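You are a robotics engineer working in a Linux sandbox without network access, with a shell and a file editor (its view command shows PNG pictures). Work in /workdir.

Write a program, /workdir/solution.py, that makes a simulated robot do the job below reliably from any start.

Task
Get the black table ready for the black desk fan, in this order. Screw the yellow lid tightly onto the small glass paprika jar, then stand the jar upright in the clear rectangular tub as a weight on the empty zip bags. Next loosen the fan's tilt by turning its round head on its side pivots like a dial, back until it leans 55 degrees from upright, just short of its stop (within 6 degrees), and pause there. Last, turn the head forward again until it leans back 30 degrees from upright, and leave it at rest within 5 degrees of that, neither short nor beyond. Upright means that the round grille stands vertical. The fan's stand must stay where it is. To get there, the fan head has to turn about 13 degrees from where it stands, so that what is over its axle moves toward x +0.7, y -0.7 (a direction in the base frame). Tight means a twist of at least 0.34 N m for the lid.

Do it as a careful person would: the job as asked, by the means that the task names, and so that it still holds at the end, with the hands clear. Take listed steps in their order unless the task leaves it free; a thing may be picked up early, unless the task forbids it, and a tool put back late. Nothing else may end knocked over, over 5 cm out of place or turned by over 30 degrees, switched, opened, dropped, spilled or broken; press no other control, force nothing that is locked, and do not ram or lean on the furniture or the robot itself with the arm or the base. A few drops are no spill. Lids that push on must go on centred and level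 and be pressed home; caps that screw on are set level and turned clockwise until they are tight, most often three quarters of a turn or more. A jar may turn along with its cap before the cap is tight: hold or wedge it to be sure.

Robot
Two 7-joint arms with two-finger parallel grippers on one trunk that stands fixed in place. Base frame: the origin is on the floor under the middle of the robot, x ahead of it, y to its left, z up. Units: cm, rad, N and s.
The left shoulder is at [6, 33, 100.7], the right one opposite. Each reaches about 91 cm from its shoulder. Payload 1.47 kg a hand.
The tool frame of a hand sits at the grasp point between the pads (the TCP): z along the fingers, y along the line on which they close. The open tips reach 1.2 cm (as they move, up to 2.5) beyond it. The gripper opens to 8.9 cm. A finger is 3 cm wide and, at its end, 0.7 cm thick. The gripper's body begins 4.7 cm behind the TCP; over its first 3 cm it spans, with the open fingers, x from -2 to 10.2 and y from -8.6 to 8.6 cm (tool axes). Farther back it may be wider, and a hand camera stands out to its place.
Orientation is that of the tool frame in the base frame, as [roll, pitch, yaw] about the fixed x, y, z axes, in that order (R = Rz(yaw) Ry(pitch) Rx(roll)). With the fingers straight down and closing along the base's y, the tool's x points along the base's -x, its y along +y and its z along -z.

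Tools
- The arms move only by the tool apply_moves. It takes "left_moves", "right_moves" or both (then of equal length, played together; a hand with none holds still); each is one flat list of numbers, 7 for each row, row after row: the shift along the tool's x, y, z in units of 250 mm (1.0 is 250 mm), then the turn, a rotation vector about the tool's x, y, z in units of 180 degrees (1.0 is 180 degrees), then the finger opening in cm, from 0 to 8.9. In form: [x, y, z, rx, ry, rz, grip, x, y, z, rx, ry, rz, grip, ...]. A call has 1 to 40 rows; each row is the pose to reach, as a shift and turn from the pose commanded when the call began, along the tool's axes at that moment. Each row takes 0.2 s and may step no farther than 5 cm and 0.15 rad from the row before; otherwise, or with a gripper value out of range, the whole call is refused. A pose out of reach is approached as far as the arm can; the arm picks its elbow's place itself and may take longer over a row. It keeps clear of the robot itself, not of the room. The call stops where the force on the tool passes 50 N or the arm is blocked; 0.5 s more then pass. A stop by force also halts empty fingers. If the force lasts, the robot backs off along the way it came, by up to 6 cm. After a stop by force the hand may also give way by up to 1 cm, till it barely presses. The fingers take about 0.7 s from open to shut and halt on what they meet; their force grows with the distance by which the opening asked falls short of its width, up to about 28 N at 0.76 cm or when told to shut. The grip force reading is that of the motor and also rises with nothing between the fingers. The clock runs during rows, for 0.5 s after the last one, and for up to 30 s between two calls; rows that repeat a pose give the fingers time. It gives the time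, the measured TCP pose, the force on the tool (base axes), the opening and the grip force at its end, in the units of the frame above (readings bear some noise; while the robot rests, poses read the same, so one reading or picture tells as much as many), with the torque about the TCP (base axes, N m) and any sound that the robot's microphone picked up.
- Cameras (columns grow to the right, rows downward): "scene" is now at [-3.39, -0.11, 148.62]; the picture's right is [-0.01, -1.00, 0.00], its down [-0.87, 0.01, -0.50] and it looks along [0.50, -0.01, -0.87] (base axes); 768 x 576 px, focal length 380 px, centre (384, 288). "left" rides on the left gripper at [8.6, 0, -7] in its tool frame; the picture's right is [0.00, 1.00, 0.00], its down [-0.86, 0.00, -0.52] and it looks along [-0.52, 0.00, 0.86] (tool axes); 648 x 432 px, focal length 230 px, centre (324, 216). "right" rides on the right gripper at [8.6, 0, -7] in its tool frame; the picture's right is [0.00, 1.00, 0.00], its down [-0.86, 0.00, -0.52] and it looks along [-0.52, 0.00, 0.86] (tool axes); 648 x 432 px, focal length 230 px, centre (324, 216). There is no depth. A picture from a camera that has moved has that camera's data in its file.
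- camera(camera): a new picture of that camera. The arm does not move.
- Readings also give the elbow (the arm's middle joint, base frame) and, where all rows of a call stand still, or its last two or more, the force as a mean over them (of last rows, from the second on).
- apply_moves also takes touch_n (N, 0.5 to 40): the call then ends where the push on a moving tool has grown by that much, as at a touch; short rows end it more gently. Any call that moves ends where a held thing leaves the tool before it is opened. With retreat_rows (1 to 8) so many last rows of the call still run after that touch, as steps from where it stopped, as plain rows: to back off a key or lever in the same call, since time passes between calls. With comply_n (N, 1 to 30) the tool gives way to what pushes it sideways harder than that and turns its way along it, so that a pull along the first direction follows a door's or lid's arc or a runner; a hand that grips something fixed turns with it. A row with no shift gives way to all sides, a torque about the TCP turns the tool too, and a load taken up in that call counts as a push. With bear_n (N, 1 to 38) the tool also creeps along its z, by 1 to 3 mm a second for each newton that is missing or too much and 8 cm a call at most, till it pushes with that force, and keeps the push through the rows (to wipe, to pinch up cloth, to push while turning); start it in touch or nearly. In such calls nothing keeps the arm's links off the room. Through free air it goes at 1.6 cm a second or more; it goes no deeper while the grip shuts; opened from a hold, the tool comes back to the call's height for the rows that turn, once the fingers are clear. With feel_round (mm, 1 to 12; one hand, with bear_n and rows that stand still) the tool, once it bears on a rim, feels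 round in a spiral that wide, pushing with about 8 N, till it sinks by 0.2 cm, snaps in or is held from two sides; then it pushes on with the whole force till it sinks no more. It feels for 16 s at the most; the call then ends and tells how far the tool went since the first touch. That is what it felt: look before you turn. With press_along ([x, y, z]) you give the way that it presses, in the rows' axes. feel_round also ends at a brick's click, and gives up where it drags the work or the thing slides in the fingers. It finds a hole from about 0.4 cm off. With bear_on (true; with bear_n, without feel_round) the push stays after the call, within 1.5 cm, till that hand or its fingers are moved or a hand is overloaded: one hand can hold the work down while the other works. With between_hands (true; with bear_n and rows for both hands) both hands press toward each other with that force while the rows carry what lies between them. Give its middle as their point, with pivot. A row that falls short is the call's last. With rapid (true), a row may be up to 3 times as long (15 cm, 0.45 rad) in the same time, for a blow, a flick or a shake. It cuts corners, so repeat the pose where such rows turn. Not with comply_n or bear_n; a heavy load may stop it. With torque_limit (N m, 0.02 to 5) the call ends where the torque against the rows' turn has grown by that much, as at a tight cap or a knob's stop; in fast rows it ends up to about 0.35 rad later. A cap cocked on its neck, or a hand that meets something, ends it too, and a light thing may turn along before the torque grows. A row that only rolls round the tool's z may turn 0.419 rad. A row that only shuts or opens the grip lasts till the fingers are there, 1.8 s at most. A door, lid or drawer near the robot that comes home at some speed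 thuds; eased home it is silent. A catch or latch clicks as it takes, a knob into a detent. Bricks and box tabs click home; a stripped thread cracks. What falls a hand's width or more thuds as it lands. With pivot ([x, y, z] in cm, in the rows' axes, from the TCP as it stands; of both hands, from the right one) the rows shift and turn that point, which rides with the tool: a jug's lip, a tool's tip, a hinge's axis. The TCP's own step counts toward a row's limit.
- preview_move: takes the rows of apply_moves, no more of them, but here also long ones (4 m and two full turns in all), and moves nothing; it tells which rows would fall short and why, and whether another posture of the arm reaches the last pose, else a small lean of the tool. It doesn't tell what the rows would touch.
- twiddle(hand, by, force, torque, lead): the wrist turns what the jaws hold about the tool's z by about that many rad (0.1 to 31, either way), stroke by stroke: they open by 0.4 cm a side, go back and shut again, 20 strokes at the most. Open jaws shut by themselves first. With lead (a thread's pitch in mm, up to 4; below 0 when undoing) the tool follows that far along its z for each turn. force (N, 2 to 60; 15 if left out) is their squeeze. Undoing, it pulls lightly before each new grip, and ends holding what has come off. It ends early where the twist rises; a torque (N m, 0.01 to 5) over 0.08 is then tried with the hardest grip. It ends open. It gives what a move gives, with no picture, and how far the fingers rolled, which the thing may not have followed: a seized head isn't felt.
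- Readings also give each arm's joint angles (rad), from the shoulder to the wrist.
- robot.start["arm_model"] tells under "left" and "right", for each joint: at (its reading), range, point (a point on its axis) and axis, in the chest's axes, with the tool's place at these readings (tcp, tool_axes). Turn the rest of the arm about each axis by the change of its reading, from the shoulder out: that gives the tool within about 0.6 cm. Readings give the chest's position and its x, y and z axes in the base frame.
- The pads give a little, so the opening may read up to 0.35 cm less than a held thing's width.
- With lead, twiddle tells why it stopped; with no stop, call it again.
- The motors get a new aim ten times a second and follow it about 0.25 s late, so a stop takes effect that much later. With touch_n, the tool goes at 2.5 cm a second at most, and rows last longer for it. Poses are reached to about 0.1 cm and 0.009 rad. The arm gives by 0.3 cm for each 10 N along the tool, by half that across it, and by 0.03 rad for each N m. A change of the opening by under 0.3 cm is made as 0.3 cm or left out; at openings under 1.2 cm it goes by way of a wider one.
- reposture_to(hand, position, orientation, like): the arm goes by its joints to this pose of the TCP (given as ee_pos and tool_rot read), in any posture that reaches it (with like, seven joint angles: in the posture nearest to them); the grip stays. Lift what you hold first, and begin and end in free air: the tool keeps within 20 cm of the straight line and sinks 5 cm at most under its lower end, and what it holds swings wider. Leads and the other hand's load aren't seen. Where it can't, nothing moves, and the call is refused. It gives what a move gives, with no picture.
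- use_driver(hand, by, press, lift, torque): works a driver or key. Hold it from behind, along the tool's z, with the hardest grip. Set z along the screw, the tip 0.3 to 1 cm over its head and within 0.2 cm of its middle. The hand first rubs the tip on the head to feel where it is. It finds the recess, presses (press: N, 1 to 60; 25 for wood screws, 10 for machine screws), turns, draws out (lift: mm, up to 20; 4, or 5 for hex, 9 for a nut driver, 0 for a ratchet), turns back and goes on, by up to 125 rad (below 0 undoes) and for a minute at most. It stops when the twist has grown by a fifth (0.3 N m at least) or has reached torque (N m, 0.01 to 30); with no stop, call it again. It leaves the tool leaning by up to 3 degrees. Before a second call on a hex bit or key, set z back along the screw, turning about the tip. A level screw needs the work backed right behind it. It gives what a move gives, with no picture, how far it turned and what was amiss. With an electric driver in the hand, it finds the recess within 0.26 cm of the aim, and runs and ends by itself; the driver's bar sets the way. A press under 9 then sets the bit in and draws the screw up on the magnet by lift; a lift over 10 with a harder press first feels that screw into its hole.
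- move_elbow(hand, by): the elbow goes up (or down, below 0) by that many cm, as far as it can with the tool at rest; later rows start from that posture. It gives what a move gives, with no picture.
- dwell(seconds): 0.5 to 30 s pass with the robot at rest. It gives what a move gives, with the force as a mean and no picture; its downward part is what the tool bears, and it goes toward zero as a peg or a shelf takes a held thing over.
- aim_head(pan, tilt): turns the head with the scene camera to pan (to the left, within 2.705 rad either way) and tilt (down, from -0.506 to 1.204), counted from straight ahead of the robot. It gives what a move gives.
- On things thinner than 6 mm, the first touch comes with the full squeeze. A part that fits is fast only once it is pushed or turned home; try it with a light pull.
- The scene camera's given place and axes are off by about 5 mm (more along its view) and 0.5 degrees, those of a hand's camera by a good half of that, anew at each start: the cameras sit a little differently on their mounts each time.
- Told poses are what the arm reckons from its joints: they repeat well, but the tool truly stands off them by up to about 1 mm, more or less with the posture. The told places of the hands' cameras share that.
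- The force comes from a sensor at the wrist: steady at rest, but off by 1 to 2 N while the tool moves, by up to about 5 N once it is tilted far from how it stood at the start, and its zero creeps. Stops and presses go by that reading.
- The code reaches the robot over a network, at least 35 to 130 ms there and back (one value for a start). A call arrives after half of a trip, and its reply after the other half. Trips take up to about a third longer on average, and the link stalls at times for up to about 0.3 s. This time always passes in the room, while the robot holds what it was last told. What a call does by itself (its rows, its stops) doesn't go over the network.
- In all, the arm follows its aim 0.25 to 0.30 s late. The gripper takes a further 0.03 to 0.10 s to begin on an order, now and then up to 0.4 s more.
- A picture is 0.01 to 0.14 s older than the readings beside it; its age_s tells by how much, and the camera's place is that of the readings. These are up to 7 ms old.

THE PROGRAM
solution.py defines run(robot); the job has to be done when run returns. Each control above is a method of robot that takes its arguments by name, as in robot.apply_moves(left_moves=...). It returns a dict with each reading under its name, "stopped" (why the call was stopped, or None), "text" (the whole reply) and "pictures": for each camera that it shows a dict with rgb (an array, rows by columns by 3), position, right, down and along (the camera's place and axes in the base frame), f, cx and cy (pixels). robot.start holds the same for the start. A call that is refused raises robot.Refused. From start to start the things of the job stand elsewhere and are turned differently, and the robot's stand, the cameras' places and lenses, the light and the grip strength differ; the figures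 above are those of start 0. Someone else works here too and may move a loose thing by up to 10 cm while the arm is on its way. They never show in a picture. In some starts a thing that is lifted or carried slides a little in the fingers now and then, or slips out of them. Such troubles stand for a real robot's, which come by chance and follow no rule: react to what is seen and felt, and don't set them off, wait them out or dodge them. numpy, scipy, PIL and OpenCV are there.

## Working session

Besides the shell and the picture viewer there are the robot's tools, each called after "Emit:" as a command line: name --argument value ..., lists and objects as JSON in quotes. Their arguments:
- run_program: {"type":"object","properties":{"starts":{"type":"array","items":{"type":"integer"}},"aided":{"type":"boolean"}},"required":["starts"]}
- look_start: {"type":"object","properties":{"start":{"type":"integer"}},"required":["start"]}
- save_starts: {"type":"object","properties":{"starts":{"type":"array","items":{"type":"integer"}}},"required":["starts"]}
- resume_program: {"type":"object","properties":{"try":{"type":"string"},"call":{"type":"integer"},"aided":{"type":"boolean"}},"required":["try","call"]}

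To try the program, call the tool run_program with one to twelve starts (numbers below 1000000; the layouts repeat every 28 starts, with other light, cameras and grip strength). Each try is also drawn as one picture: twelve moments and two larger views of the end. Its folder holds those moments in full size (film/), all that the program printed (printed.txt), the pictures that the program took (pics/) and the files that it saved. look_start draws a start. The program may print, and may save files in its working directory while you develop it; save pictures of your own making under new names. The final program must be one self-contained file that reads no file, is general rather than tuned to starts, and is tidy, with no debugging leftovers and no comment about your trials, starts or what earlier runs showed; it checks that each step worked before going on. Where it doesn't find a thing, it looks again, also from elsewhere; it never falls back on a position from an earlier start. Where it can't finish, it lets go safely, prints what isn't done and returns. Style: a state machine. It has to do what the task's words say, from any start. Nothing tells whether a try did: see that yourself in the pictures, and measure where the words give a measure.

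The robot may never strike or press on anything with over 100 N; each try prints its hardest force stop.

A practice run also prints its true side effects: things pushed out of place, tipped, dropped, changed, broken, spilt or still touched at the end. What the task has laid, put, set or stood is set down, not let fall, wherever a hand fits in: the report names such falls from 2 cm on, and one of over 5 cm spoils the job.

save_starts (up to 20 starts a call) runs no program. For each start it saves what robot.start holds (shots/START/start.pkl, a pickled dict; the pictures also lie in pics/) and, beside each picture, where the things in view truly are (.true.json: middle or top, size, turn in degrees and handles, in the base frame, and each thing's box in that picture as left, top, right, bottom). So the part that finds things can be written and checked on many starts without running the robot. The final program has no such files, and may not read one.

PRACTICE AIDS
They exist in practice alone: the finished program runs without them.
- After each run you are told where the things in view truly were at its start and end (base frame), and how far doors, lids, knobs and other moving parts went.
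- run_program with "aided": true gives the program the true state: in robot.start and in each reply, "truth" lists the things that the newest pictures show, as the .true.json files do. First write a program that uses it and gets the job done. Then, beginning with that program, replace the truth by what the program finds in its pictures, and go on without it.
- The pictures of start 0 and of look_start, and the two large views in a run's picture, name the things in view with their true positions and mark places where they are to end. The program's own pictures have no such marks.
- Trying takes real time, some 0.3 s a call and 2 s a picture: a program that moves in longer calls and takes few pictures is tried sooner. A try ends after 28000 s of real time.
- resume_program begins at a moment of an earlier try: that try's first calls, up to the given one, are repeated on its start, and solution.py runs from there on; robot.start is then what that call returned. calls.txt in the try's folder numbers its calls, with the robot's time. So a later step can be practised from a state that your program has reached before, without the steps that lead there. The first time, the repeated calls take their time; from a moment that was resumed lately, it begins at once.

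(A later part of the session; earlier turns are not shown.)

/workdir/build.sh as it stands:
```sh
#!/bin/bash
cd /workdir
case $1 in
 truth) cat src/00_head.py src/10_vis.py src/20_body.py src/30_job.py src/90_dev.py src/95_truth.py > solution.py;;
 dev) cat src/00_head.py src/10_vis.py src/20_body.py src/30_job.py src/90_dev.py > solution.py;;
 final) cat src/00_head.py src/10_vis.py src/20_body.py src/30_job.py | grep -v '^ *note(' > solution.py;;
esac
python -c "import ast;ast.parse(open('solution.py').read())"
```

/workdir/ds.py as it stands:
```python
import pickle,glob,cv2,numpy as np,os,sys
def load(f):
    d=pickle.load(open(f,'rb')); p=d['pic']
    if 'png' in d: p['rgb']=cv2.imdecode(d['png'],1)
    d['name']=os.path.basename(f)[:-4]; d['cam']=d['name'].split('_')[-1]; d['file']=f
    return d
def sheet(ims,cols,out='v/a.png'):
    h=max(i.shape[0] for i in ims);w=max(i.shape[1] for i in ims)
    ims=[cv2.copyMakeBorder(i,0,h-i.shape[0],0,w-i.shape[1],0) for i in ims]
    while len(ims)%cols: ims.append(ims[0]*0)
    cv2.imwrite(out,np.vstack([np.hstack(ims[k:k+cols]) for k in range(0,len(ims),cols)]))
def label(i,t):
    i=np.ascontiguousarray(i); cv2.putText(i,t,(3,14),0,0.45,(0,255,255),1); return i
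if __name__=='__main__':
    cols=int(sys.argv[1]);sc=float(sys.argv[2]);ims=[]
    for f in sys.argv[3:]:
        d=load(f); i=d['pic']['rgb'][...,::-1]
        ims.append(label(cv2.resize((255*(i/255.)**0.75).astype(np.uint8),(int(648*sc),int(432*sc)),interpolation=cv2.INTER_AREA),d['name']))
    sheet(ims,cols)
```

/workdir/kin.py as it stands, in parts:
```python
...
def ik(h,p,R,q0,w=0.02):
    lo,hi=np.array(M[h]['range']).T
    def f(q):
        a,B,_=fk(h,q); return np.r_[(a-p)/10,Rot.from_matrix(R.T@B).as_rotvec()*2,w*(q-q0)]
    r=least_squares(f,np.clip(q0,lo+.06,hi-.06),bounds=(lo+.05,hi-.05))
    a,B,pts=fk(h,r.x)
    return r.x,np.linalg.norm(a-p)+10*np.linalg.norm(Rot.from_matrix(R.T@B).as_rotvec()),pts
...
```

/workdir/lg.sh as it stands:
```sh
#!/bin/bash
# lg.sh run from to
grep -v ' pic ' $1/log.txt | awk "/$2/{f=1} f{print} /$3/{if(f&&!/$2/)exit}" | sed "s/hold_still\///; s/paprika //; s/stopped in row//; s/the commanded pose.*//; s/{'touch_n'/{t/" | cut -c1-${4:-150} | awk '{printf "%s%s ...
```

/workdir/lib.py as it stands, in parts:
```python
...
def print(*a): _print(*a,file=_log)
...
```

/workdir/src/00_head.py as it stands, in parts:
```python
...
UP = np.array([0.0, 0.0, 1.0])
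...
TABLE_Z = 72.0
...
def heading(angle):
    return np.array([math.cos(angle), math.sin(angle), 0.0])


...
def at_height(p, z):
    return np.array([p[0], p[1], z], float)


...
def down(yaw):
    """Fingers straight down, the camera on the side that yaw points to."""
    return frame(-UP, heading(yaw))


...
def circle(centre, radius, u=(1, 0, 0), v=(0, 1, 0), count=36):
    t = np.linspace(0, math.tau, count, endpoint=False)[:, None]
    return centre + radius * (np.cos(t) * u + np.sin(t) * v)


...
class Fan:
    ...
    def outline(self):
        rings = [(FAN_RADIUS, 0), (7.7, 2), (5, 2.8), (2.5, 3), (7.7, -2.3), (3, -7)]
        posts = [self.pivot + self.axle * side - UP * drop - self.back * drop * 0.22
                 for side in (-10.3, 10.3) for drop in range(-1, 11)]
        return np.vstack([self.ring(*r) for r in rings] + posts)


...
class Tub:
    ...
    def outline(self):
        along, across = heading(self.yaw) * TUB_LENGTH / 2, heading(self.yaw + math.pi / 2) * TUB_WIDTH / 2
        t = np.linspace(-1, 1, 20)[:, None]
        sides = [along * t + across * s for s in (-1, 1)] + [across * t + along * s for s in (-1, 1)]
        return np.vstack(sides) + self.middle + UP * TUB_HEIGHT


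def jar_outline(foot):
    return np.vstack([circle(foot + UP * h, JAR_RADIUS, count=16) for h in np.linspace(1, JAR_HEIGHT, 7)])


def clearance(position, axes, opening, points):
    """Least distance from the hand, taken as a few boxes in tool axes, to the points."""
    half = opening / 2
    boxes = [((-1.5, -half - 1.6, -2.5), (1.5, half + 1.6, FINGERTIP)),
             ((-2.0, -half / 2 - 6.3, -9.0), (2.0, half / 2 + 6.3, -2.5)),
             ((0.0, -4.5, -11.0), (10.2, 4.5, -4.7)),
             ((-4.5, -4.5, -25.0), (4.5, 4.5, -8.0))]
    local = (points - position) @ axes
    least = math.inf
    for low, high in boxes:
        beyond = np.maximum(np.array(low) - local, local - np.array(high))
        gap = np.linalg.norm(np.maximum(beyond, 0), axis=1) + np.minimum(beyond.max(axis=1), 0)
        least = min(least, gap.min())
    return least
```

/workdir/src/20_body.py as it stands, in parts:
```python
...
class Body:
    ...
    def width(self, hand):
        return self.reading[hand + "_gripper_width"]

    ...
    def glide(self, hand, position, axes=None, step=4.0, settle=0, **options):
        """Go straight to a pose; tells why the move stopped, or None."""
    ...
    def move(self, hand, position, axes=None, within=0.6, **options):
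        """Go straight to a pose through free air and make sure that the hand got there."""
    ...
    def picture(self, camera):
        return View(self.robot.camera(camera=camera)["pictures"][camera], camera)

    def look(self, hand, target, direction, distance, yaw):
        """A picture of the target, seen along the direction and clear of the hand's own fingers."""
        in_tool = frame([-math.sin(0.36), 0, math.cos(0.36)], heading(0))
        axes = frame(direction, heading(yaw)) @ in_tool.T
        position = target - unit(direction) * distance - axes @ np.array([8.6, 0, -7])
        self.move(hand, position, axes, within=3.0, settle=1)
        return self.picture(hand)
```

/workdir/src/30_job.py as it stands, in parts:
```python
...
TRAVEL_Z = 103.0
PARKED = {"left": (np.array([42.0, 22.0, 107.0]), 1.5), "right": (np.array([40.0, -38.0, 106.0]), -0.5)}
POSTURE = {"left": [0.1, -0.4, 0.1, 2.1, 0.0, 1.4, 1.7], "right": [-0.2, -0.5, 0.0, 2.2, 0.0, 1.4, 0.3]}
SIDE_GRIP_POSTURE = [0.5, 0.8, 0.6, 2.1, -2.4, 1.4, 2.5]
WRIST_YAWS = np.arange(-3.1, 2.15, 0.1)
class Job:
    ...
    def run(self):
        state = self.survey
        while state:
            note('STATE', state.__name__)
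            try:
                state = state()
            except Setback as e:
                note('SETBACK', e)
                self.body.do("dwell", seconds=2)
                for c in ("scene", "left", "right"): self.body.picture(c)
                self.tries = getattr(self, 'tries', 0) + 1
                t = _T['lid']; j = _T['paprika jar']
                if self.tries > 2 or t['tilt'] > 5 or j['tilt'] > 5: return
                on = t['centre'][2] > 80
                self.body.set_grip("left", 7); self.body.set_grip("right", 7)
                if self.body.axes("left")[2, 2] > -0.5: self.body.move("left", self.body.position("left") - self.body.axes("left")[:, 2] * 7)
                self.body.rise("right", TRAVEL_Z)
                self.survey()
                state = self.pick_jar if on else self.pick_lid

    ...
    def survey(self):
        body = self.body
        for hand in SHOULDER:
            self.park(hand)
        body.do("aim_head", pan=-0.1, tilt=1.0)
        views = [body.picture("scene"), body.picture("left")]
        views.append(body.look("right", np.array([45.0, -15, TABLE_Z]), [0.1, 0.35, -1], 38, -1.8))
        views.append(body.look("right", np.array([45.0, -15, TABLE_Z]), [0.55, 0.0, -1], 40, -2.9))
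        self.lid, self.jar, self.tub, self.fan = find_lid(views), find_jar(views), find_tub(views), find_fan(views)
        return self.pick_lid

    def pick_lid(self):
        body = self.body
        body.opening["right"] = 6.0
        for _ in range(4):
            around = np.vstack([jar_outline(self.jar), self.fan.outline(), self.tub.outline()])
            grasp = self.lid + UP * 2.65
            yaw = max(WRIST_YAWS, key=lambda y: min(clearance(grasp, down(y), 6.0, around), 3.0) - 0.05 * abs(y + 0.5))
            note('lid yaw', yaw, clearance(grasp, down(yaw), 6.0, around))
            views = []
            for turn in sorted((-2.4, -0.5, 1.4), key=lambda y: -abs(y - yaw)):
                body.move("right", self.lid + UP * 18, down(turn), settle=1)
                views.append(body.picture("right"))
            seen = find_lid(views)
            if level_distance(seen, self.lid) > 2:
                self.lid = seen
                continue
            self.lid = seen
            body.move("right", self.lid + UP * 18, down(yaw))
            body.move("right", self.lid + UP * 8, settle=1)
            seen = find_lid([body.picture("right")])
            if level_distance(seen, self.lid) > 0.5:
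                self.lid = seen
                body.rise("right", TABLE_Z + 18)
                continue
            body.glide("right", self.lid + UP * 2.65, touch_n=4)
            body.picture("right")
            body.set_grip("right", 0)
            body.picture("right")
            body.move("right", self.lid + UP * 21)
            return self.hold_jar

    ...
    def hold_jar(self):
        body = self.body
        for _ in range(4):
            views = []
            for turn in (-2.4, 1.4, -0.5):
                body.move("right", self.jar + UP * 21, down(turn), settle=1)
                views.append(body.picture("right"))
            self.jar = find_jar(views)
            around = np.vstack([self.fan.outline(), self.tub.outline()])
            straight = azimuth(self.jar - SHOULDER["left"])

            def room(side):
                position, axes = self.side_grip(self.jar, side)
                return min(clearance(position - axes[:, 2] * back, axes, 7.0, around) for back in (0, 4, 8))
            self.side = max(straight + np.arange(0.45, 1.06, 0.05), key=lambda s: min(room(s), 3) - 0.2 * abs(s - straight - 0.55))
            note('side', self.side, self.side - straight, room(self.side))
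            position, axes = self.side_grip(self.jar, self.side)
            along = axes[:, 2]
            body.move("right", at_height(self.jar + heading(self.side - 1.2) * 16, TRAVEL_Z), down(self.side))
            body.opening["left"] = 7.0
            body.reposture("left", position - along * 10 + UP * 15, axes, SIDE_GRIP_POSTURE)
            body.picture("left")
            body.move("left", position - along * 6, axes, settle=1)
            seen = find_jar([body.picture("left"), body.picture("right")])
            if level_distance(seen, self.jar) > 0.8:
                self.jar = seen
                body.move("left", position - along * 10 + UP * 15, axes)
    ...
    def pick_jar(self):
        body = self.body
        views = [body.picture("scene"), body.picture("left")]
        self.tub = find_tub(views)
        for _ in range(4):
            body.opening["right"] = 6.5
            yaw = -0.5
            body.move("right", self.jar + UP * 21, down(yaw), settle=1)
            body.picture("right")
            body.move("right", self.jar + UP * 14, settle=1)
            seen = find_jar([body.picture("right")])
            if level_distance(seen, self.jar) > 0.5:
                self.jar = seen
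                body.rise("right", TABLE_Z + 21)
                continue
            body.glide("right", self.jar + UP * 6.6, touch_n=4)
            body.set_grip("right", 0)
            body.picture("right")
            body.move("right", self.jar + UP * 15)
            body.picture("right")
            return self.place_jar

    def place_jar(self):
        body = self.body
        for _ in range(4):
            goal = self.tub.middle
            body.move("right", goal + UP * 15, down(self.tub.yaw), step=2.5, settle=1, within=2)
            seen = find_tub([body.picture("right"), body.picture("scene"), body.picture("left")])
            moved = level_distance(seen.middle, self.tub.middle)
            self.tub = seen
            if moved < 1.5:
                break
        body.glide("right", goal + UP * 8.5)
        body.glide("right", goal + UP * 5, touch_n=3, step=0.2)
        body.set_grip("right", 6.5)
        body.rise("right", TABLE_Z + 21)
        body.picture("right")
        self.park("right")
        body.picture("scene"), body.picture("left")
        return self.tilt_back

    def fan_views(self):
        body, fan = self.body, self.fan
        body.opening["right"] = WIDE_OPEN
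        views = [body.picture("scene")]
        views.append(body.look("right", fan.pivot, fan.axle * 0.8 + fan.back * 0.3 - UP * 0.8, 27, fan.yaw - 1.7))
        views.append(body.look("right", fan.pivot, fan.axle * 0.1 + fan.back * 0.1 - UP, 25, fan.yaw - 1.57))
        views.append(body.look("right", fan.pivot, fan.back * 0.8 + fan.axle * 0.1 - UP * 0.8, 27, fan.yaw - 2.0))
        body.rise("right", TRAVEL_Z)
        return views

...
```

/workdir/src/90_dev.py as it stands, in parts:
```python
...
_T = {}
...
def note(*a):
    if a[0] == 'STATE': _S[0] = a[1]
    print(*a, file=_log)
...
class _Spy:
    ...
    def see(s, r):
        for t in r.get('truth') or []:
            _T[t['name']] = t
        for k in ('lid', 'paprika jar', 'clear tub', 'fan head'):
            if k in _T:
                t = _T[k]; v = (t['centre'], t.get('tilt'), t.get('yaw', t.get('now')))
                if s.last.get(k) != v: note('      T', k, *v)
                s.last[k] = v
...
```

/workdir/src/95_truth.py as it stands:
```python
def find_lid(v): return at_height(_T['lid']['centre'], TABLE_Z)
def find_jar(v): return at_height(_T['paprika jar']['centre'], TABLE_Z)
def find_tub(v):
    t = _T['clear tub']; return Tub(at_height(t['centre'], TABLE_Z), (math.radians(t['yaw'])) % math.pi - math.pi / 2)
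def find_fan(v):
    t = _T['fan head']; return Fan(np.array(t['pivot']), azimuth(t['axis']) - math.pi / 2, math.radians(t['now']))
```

View /workdir/runs/015_start4/film.png

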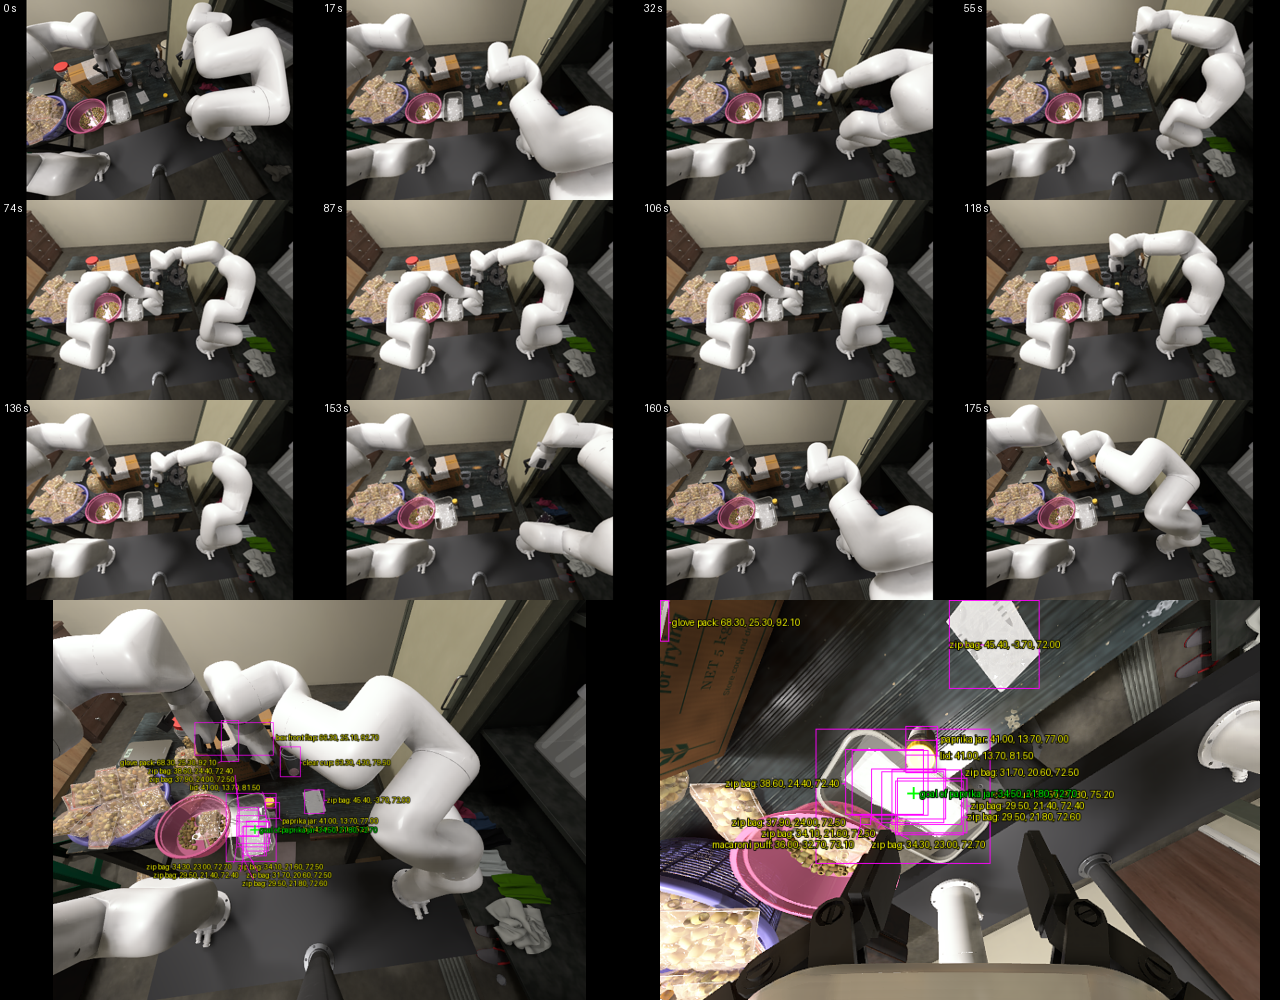

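```bash
cd /workdir && for s in 4 17; do echo "== $s"; ./lg.sh runs/015_start$s 'STATE pick_jar' 'SETBACK' | sed -n '4,12p'; done; ls runs/015_start4/*pick_jar* runs/015_start4/*place*; python ds.py 3 0.7 $(ls runs/015_start4/*pick_jar_right* | tail -4)  runs/015_start4/*place_jar_right* runs/015_start4/*place_jar_scene*
```

```text
== 4
89 move/pick_jar r [56.02, -4.98, 86.01] yaw -0.50 F [-0.2, 0.1, 0.0] Mz 0.01 w 6.48 
91 pick_jar r {t: 4} [56.02, -4.98, 81.8] yaw -0.50 F [-0.2, 0.4, 0.1] Mz 0.01 w 6.48 STOP 2 (right hand): the force on the tool changed by as much a
92 set_grip r [55.99, -4.98, 81.82] yaw -0.50 F [-0.1, 0.1, 0.1] Mz 0.01 w 3.84 | T lid [56.0, -4.9, 81.5] 0 68.0
94 move/pick_jar r [55.93, -4.98, 87.07] yaw -0.50 F [0.0, 0.3, -1.5] Mz 0.0 w 3.84 | T lid [55.9, -5.0, 86.7] 0 68.0 | T jar [55.9, -5.0, 82.2] 0 138.0
STATE place_jar
96 move/place_jar r [40.94, 13.74, 86.9] yaw -0.03 F [0.0, 0.2, -1.7] Mz 0.0 w 3.84 | T lid [40.9, 13.7, 86.5] 1 95.0 | T jar [41.0, 13.7, 82.1] 1 165.0 | T clear tub [34.5, 21.8, 75.2] 0 -77.0
97 move/place_jar r [40.96, 13.71, 86.9] yaw -0.03 F [-0.4, 0.4, -1.5] Mz 0.0 w 3.84 | T jar [41.0, 13.7, 82.1] 0 165.0
98 move/place_jar r [40.97, 13.71, 86.9] yaw -0.03 F [-0.1, 0.3, -1.4] Mz 0.0 w 3.84 
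SETBACK the right hand does not reach [39.5 15.6 87. ]
== 17
89 move/pick_jar r [56.01, 0.32, 85.91] yaw -0.50 F [-0.2, -0.1, 0.2] Mz 0.01 w 6.48 
91 pick_jar r {t: 4} [55.93, 0.3, 82.02] yaw -0.50 F [-0.6, 0.2, 0.1] Mz 0.0 w 6.48 STOP 2 (right hand): the force on the tool changed by as much as 
92 set_grip r [55.96, 0.29, 82.05] yaw -0.50 F [-0.6, -0.2, 0.1] Mz 0.0 w 3.84 | T lid [56.1, 0.2, 81.5] 0 100.0 | T jar [56.0, 0.2, 77.0] 0 119.0
94 move/pick_jar r [56.01, 0.17, 86.99] yaw -0.50 F [-0.3, -0.1, -1.5] Mz 0.01 w 3.84 | T lid [56.1, 0.1, 86.4] 0 100.0 | T jar [56.1, 0.0, 82.0] 0 119.0 | T lid [56.1, 0.1, 86.5] 0 100.0
STATE place_jar
96 move/place_jar r [42.17, 13.63, 87.06] yaw -0.07 F [-0.6, -0.1, -2.0] Mz 0.01 w 3.84 | T lid [42.3, 13.6, 86.5] 0 125.0 | T jar [42.3, 13.6, 82.0] 0 143.0 | T clear tub [37.0, 22.0, 75.2] 0 -77.0
97 move/place_jar r [42.16, 13.65, 87.11] yaw -0.07 F [-0.4, 0.1, -1.3] Mz 0.01 w 3.84 | T jar [42.3, 13.6, 82.1] 0 143.0 | T clear tub [37.0, 22.1, 75.2] 0 -77.0
98 move/place_jar r [42.16, 13.65, 87.11] yaw -0.07 F [-0.3, 0.0, -1.4] Mz 0.0 w 3.84 
SETBACK the right hand does not reach [40.2 15.6 87. ]
runs/015_start4/085_pick_jar_scene.pkl
runs/015_start4/086_pick_jar_left.pkl
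runs/015_start4/088_pick_jar_right.pkl
runs/015_start4/090_pick_jar_right.pkl
runs/015_start4/093_pick_jar_right.pkl
runs/015_start4/095_pick_jar_right.pkl
runs/015_start4/100_place_jar_scene.pkl
runs/015_start4/101_place_jar_left.pkl
runs/015_start4/102_place_jar_right.pkl
runs/015_start4/110_place_jar_scene.pkl
runs/015_start4/111_place_jar_left.pkl
runs/015_start4/113_place_jar_right.pkl
runs/015_start4/115_place_jar_right.pkl
runs/015_start4/116_pick_jar_scene.pkl
runs/015_start4/117_pick_jar_left.pkl
runs/015_start4/122_pick_jar_scene.pkl
runs/015_start4/123_pick_jar_left.pkl
runs/015_start4/124_pick_jar_right.pkl
```

View /workdir/v/a.png

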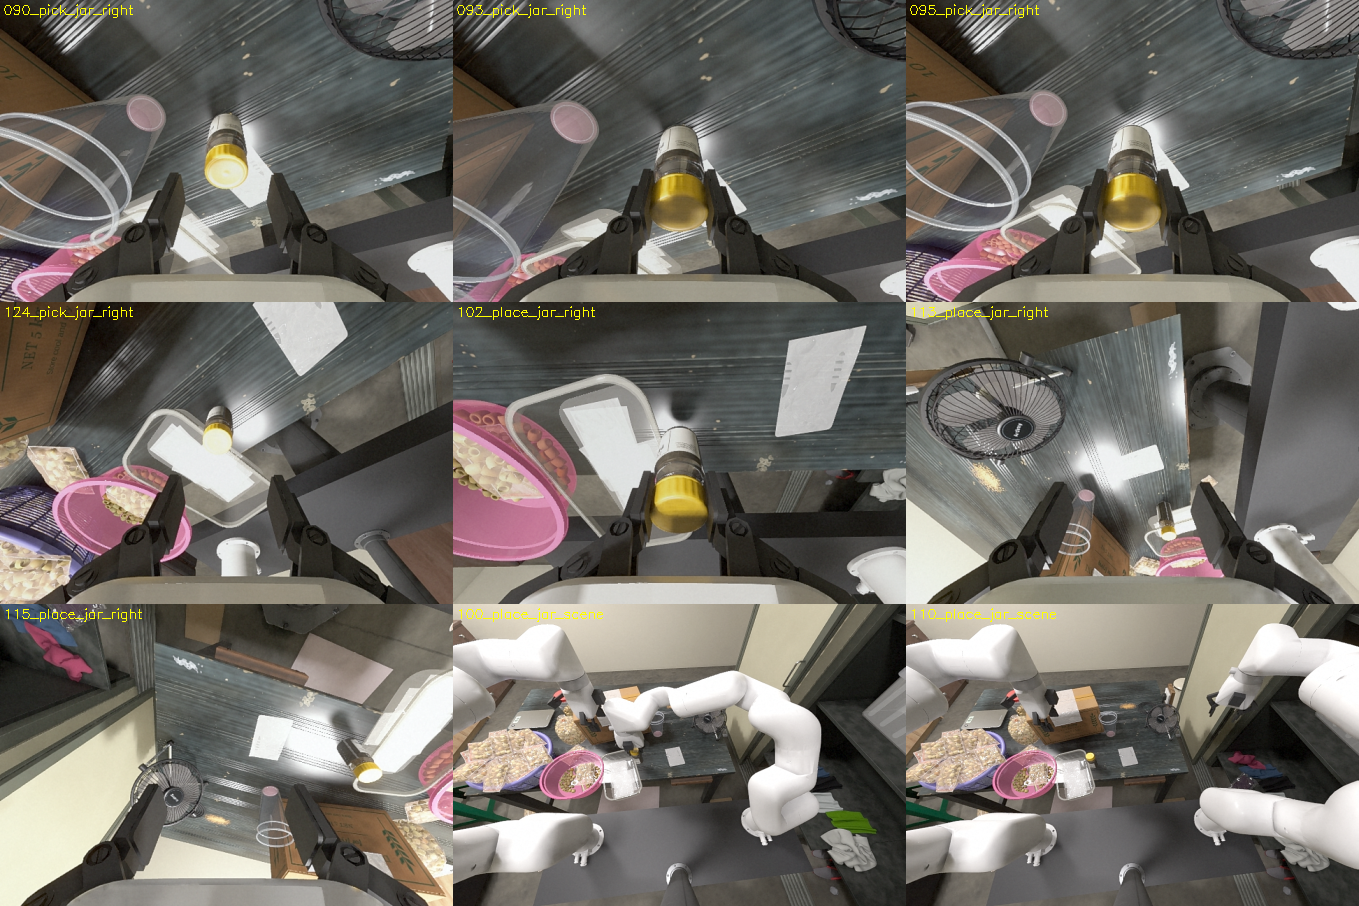

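```bash
cd /workdir && python - <<'E'
s=open('src/30_job.py').read()
s=s.replace('"left": (np.array([42.0, 22.0, 107.0]), 1.5)','"left": (np.array([24.0, 50.0, 113.0]), 0.3)')
s=s.replace('[0.1, -0.4, 0.1, 2.1, 0.0, 1.4, 1.7]','[-0.5, -0.7, -0.1, 2.2, 0.0, 1.6, 0.0]')
s=s.replace('''views = [body.picture("scene"), body.picture("left")]
        views.append(body.look("right", np.array([45.0, -15, TABLE_Z]), [0.1, 0.35, -1], 38, -1.8))
        views.append(body.look("right", np.array([45.0, -15, TABLE_Z]), [0.55, 0.0, -1], 40, -2.9))
''','''views = [body.picture("scene")]
        views.append(body.look("right", np.array([45.0, -12, TABLE_Z]), [0.1, 0.55, -1], 42, -1.8))
        views.append(body.look("right", np.array([45.0, -8, TABLE_Z]), [0.55, 0.0, -1], 42, -2.9))
        views.append(body.look("right", np.array([45.0, -10, TABLE_Z]), [0.1, -0.45, -1], 40, -2.9))
        self.cup = find_cup(views)
''')
s=s.replace("around = np.vstack([jar_outline(self.jar), self.fan.outline(), self.tub.outline()])","around = np.vstack([jar_outline(self.jar), self.fan.outline(), self.tub.outline(), cup_outline(self.cup)])")
s=s.replace("around = np.vstack([self.fan.outline(), self.tub.outline()])","around = np.vstack([self.fan.outline(), self.tub.outline(), cup_outline(self.cup)])")
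s=s.replace('''        views = [body.picture("scene"), body.picture("left")]
        self.tub = find_tub(views)''','''        views = [body.picture("scene")]
        self.tub = find_tub(views)''')
s=s.replace('''            yaw = -0.5
''','''            around = np.vstack([self.fan.outline(), self.tub.outline(), cup_outline(self.cup)])
            grasp = self.jar + UP * 6.6
            yaw = max(WRIST_YAWS, key=lambda y: min(clearance(grasp, down(y), 6.5, around), 3.0) - 0.05 * abs(y + 0.5))
            note('jar yaw', yaw, clearance(grasp, down(yaw), 6.5, around))
''')
s=s.replace('''            body.glide("right", self.jar + UP * 6.6, touch_n=4)
''','''            body.move("right", self.jar + UP * 6.6, touch_n=4)
''')
s=s.replace('body.move("right", self.jar + UP * 15)','body.move("right", self.jar + UP * 16)').replace("goal + UP * 15","goal + UP * 16")
s=s.replace('''find_tub([body.picture("right"), body.picture("scene"), body.picture("left")])''','''find_tub([body.picture("right"), body.picture("scene")])''')
s=s.replace('''        body.picture("scene"), body.picture("left")
        return self.tilt_back''','''        return self.tilt_back''')
s=s.replace('''                on = t['centre'][2] > 80
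''','''                on = t['centre'][2] > 80
                if self.body.width("right") > 3 and self.body.opening["right"] == 0: return
''')
# jar is located before the lid is taken
s=s.replace('''        return self.pick_lid

    def pick_lid(self):''','''        return self.locate_jar

    def locate_jar(self):
        body = self.body
        views = []
        for turn in (-2.4, -0.5, 1.4):
            body.move("right", self.jar + UP * 19, down(turn), settle=1)
            views.append(body.picture("right"))
        self.jar = find_jar(views)
        return self.pick_lid

    def pick_lid(self):''')
s=s.replace('''            views = []
            for turn in (-2.4, 1.4, -0.5):
                body.move("right", self.jar + UP * 21, down(turn), settle=1)
                views.append(body.picture("right"))
            self.jar = find_jar(views)
            around''','''            around''')
s=s.replace('body.move("right", self.lid + UP * 21)','body.move("right", self.lid + UP * 20)')
s=s.replace("at_height(self.jar + heading(self.side - 1.2) * 16, TRAVEL_Z), down(self.side))","at_height(self.jar + heading(self.side - 1.2) * 16, 95), down(self.side))")
open('src/30_job.py','w').write(s)
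s=open('src/00_head.py').read()
s=s.replace("def clearance(","""def cup_outline(foot):
    return np.vstack([circle(foot + UP * h, 2.7 + 0.11 * h, count=24) for h in np.linspace(1, 15, 8)])


def clearance(""")
open('src/00_head.py','w').write(s)
open('src/95_truth.py','a').write("def find_cup(v): return at_height(_T['clear cup']['centre'], TABLE_Z)\n")
s=open('src/90_dev.py').read()
s=s.replace("('lid', 'paprika jar', 'clear tub', 'fan head')","('lid', 'paprika jar', 'clear tub', 'fan head', 'clear cup')")
open('src/90_dev.py','w').write(s)
from kin import *
print(ik('left',np.array([24,50,113.]),down(.3),np.array([-0.5, -0.7, -0.1, 2.2, 0.0, 1.6, 0.0]))[:2])
E
./build.sh truth
```

```text
(array([-0.44426028, -0.75920855, -0.17410824,  2.18830764, -0.12070486,
        1.70391021, -0.28721355]), np.float64(0.0006880549400976334))
```

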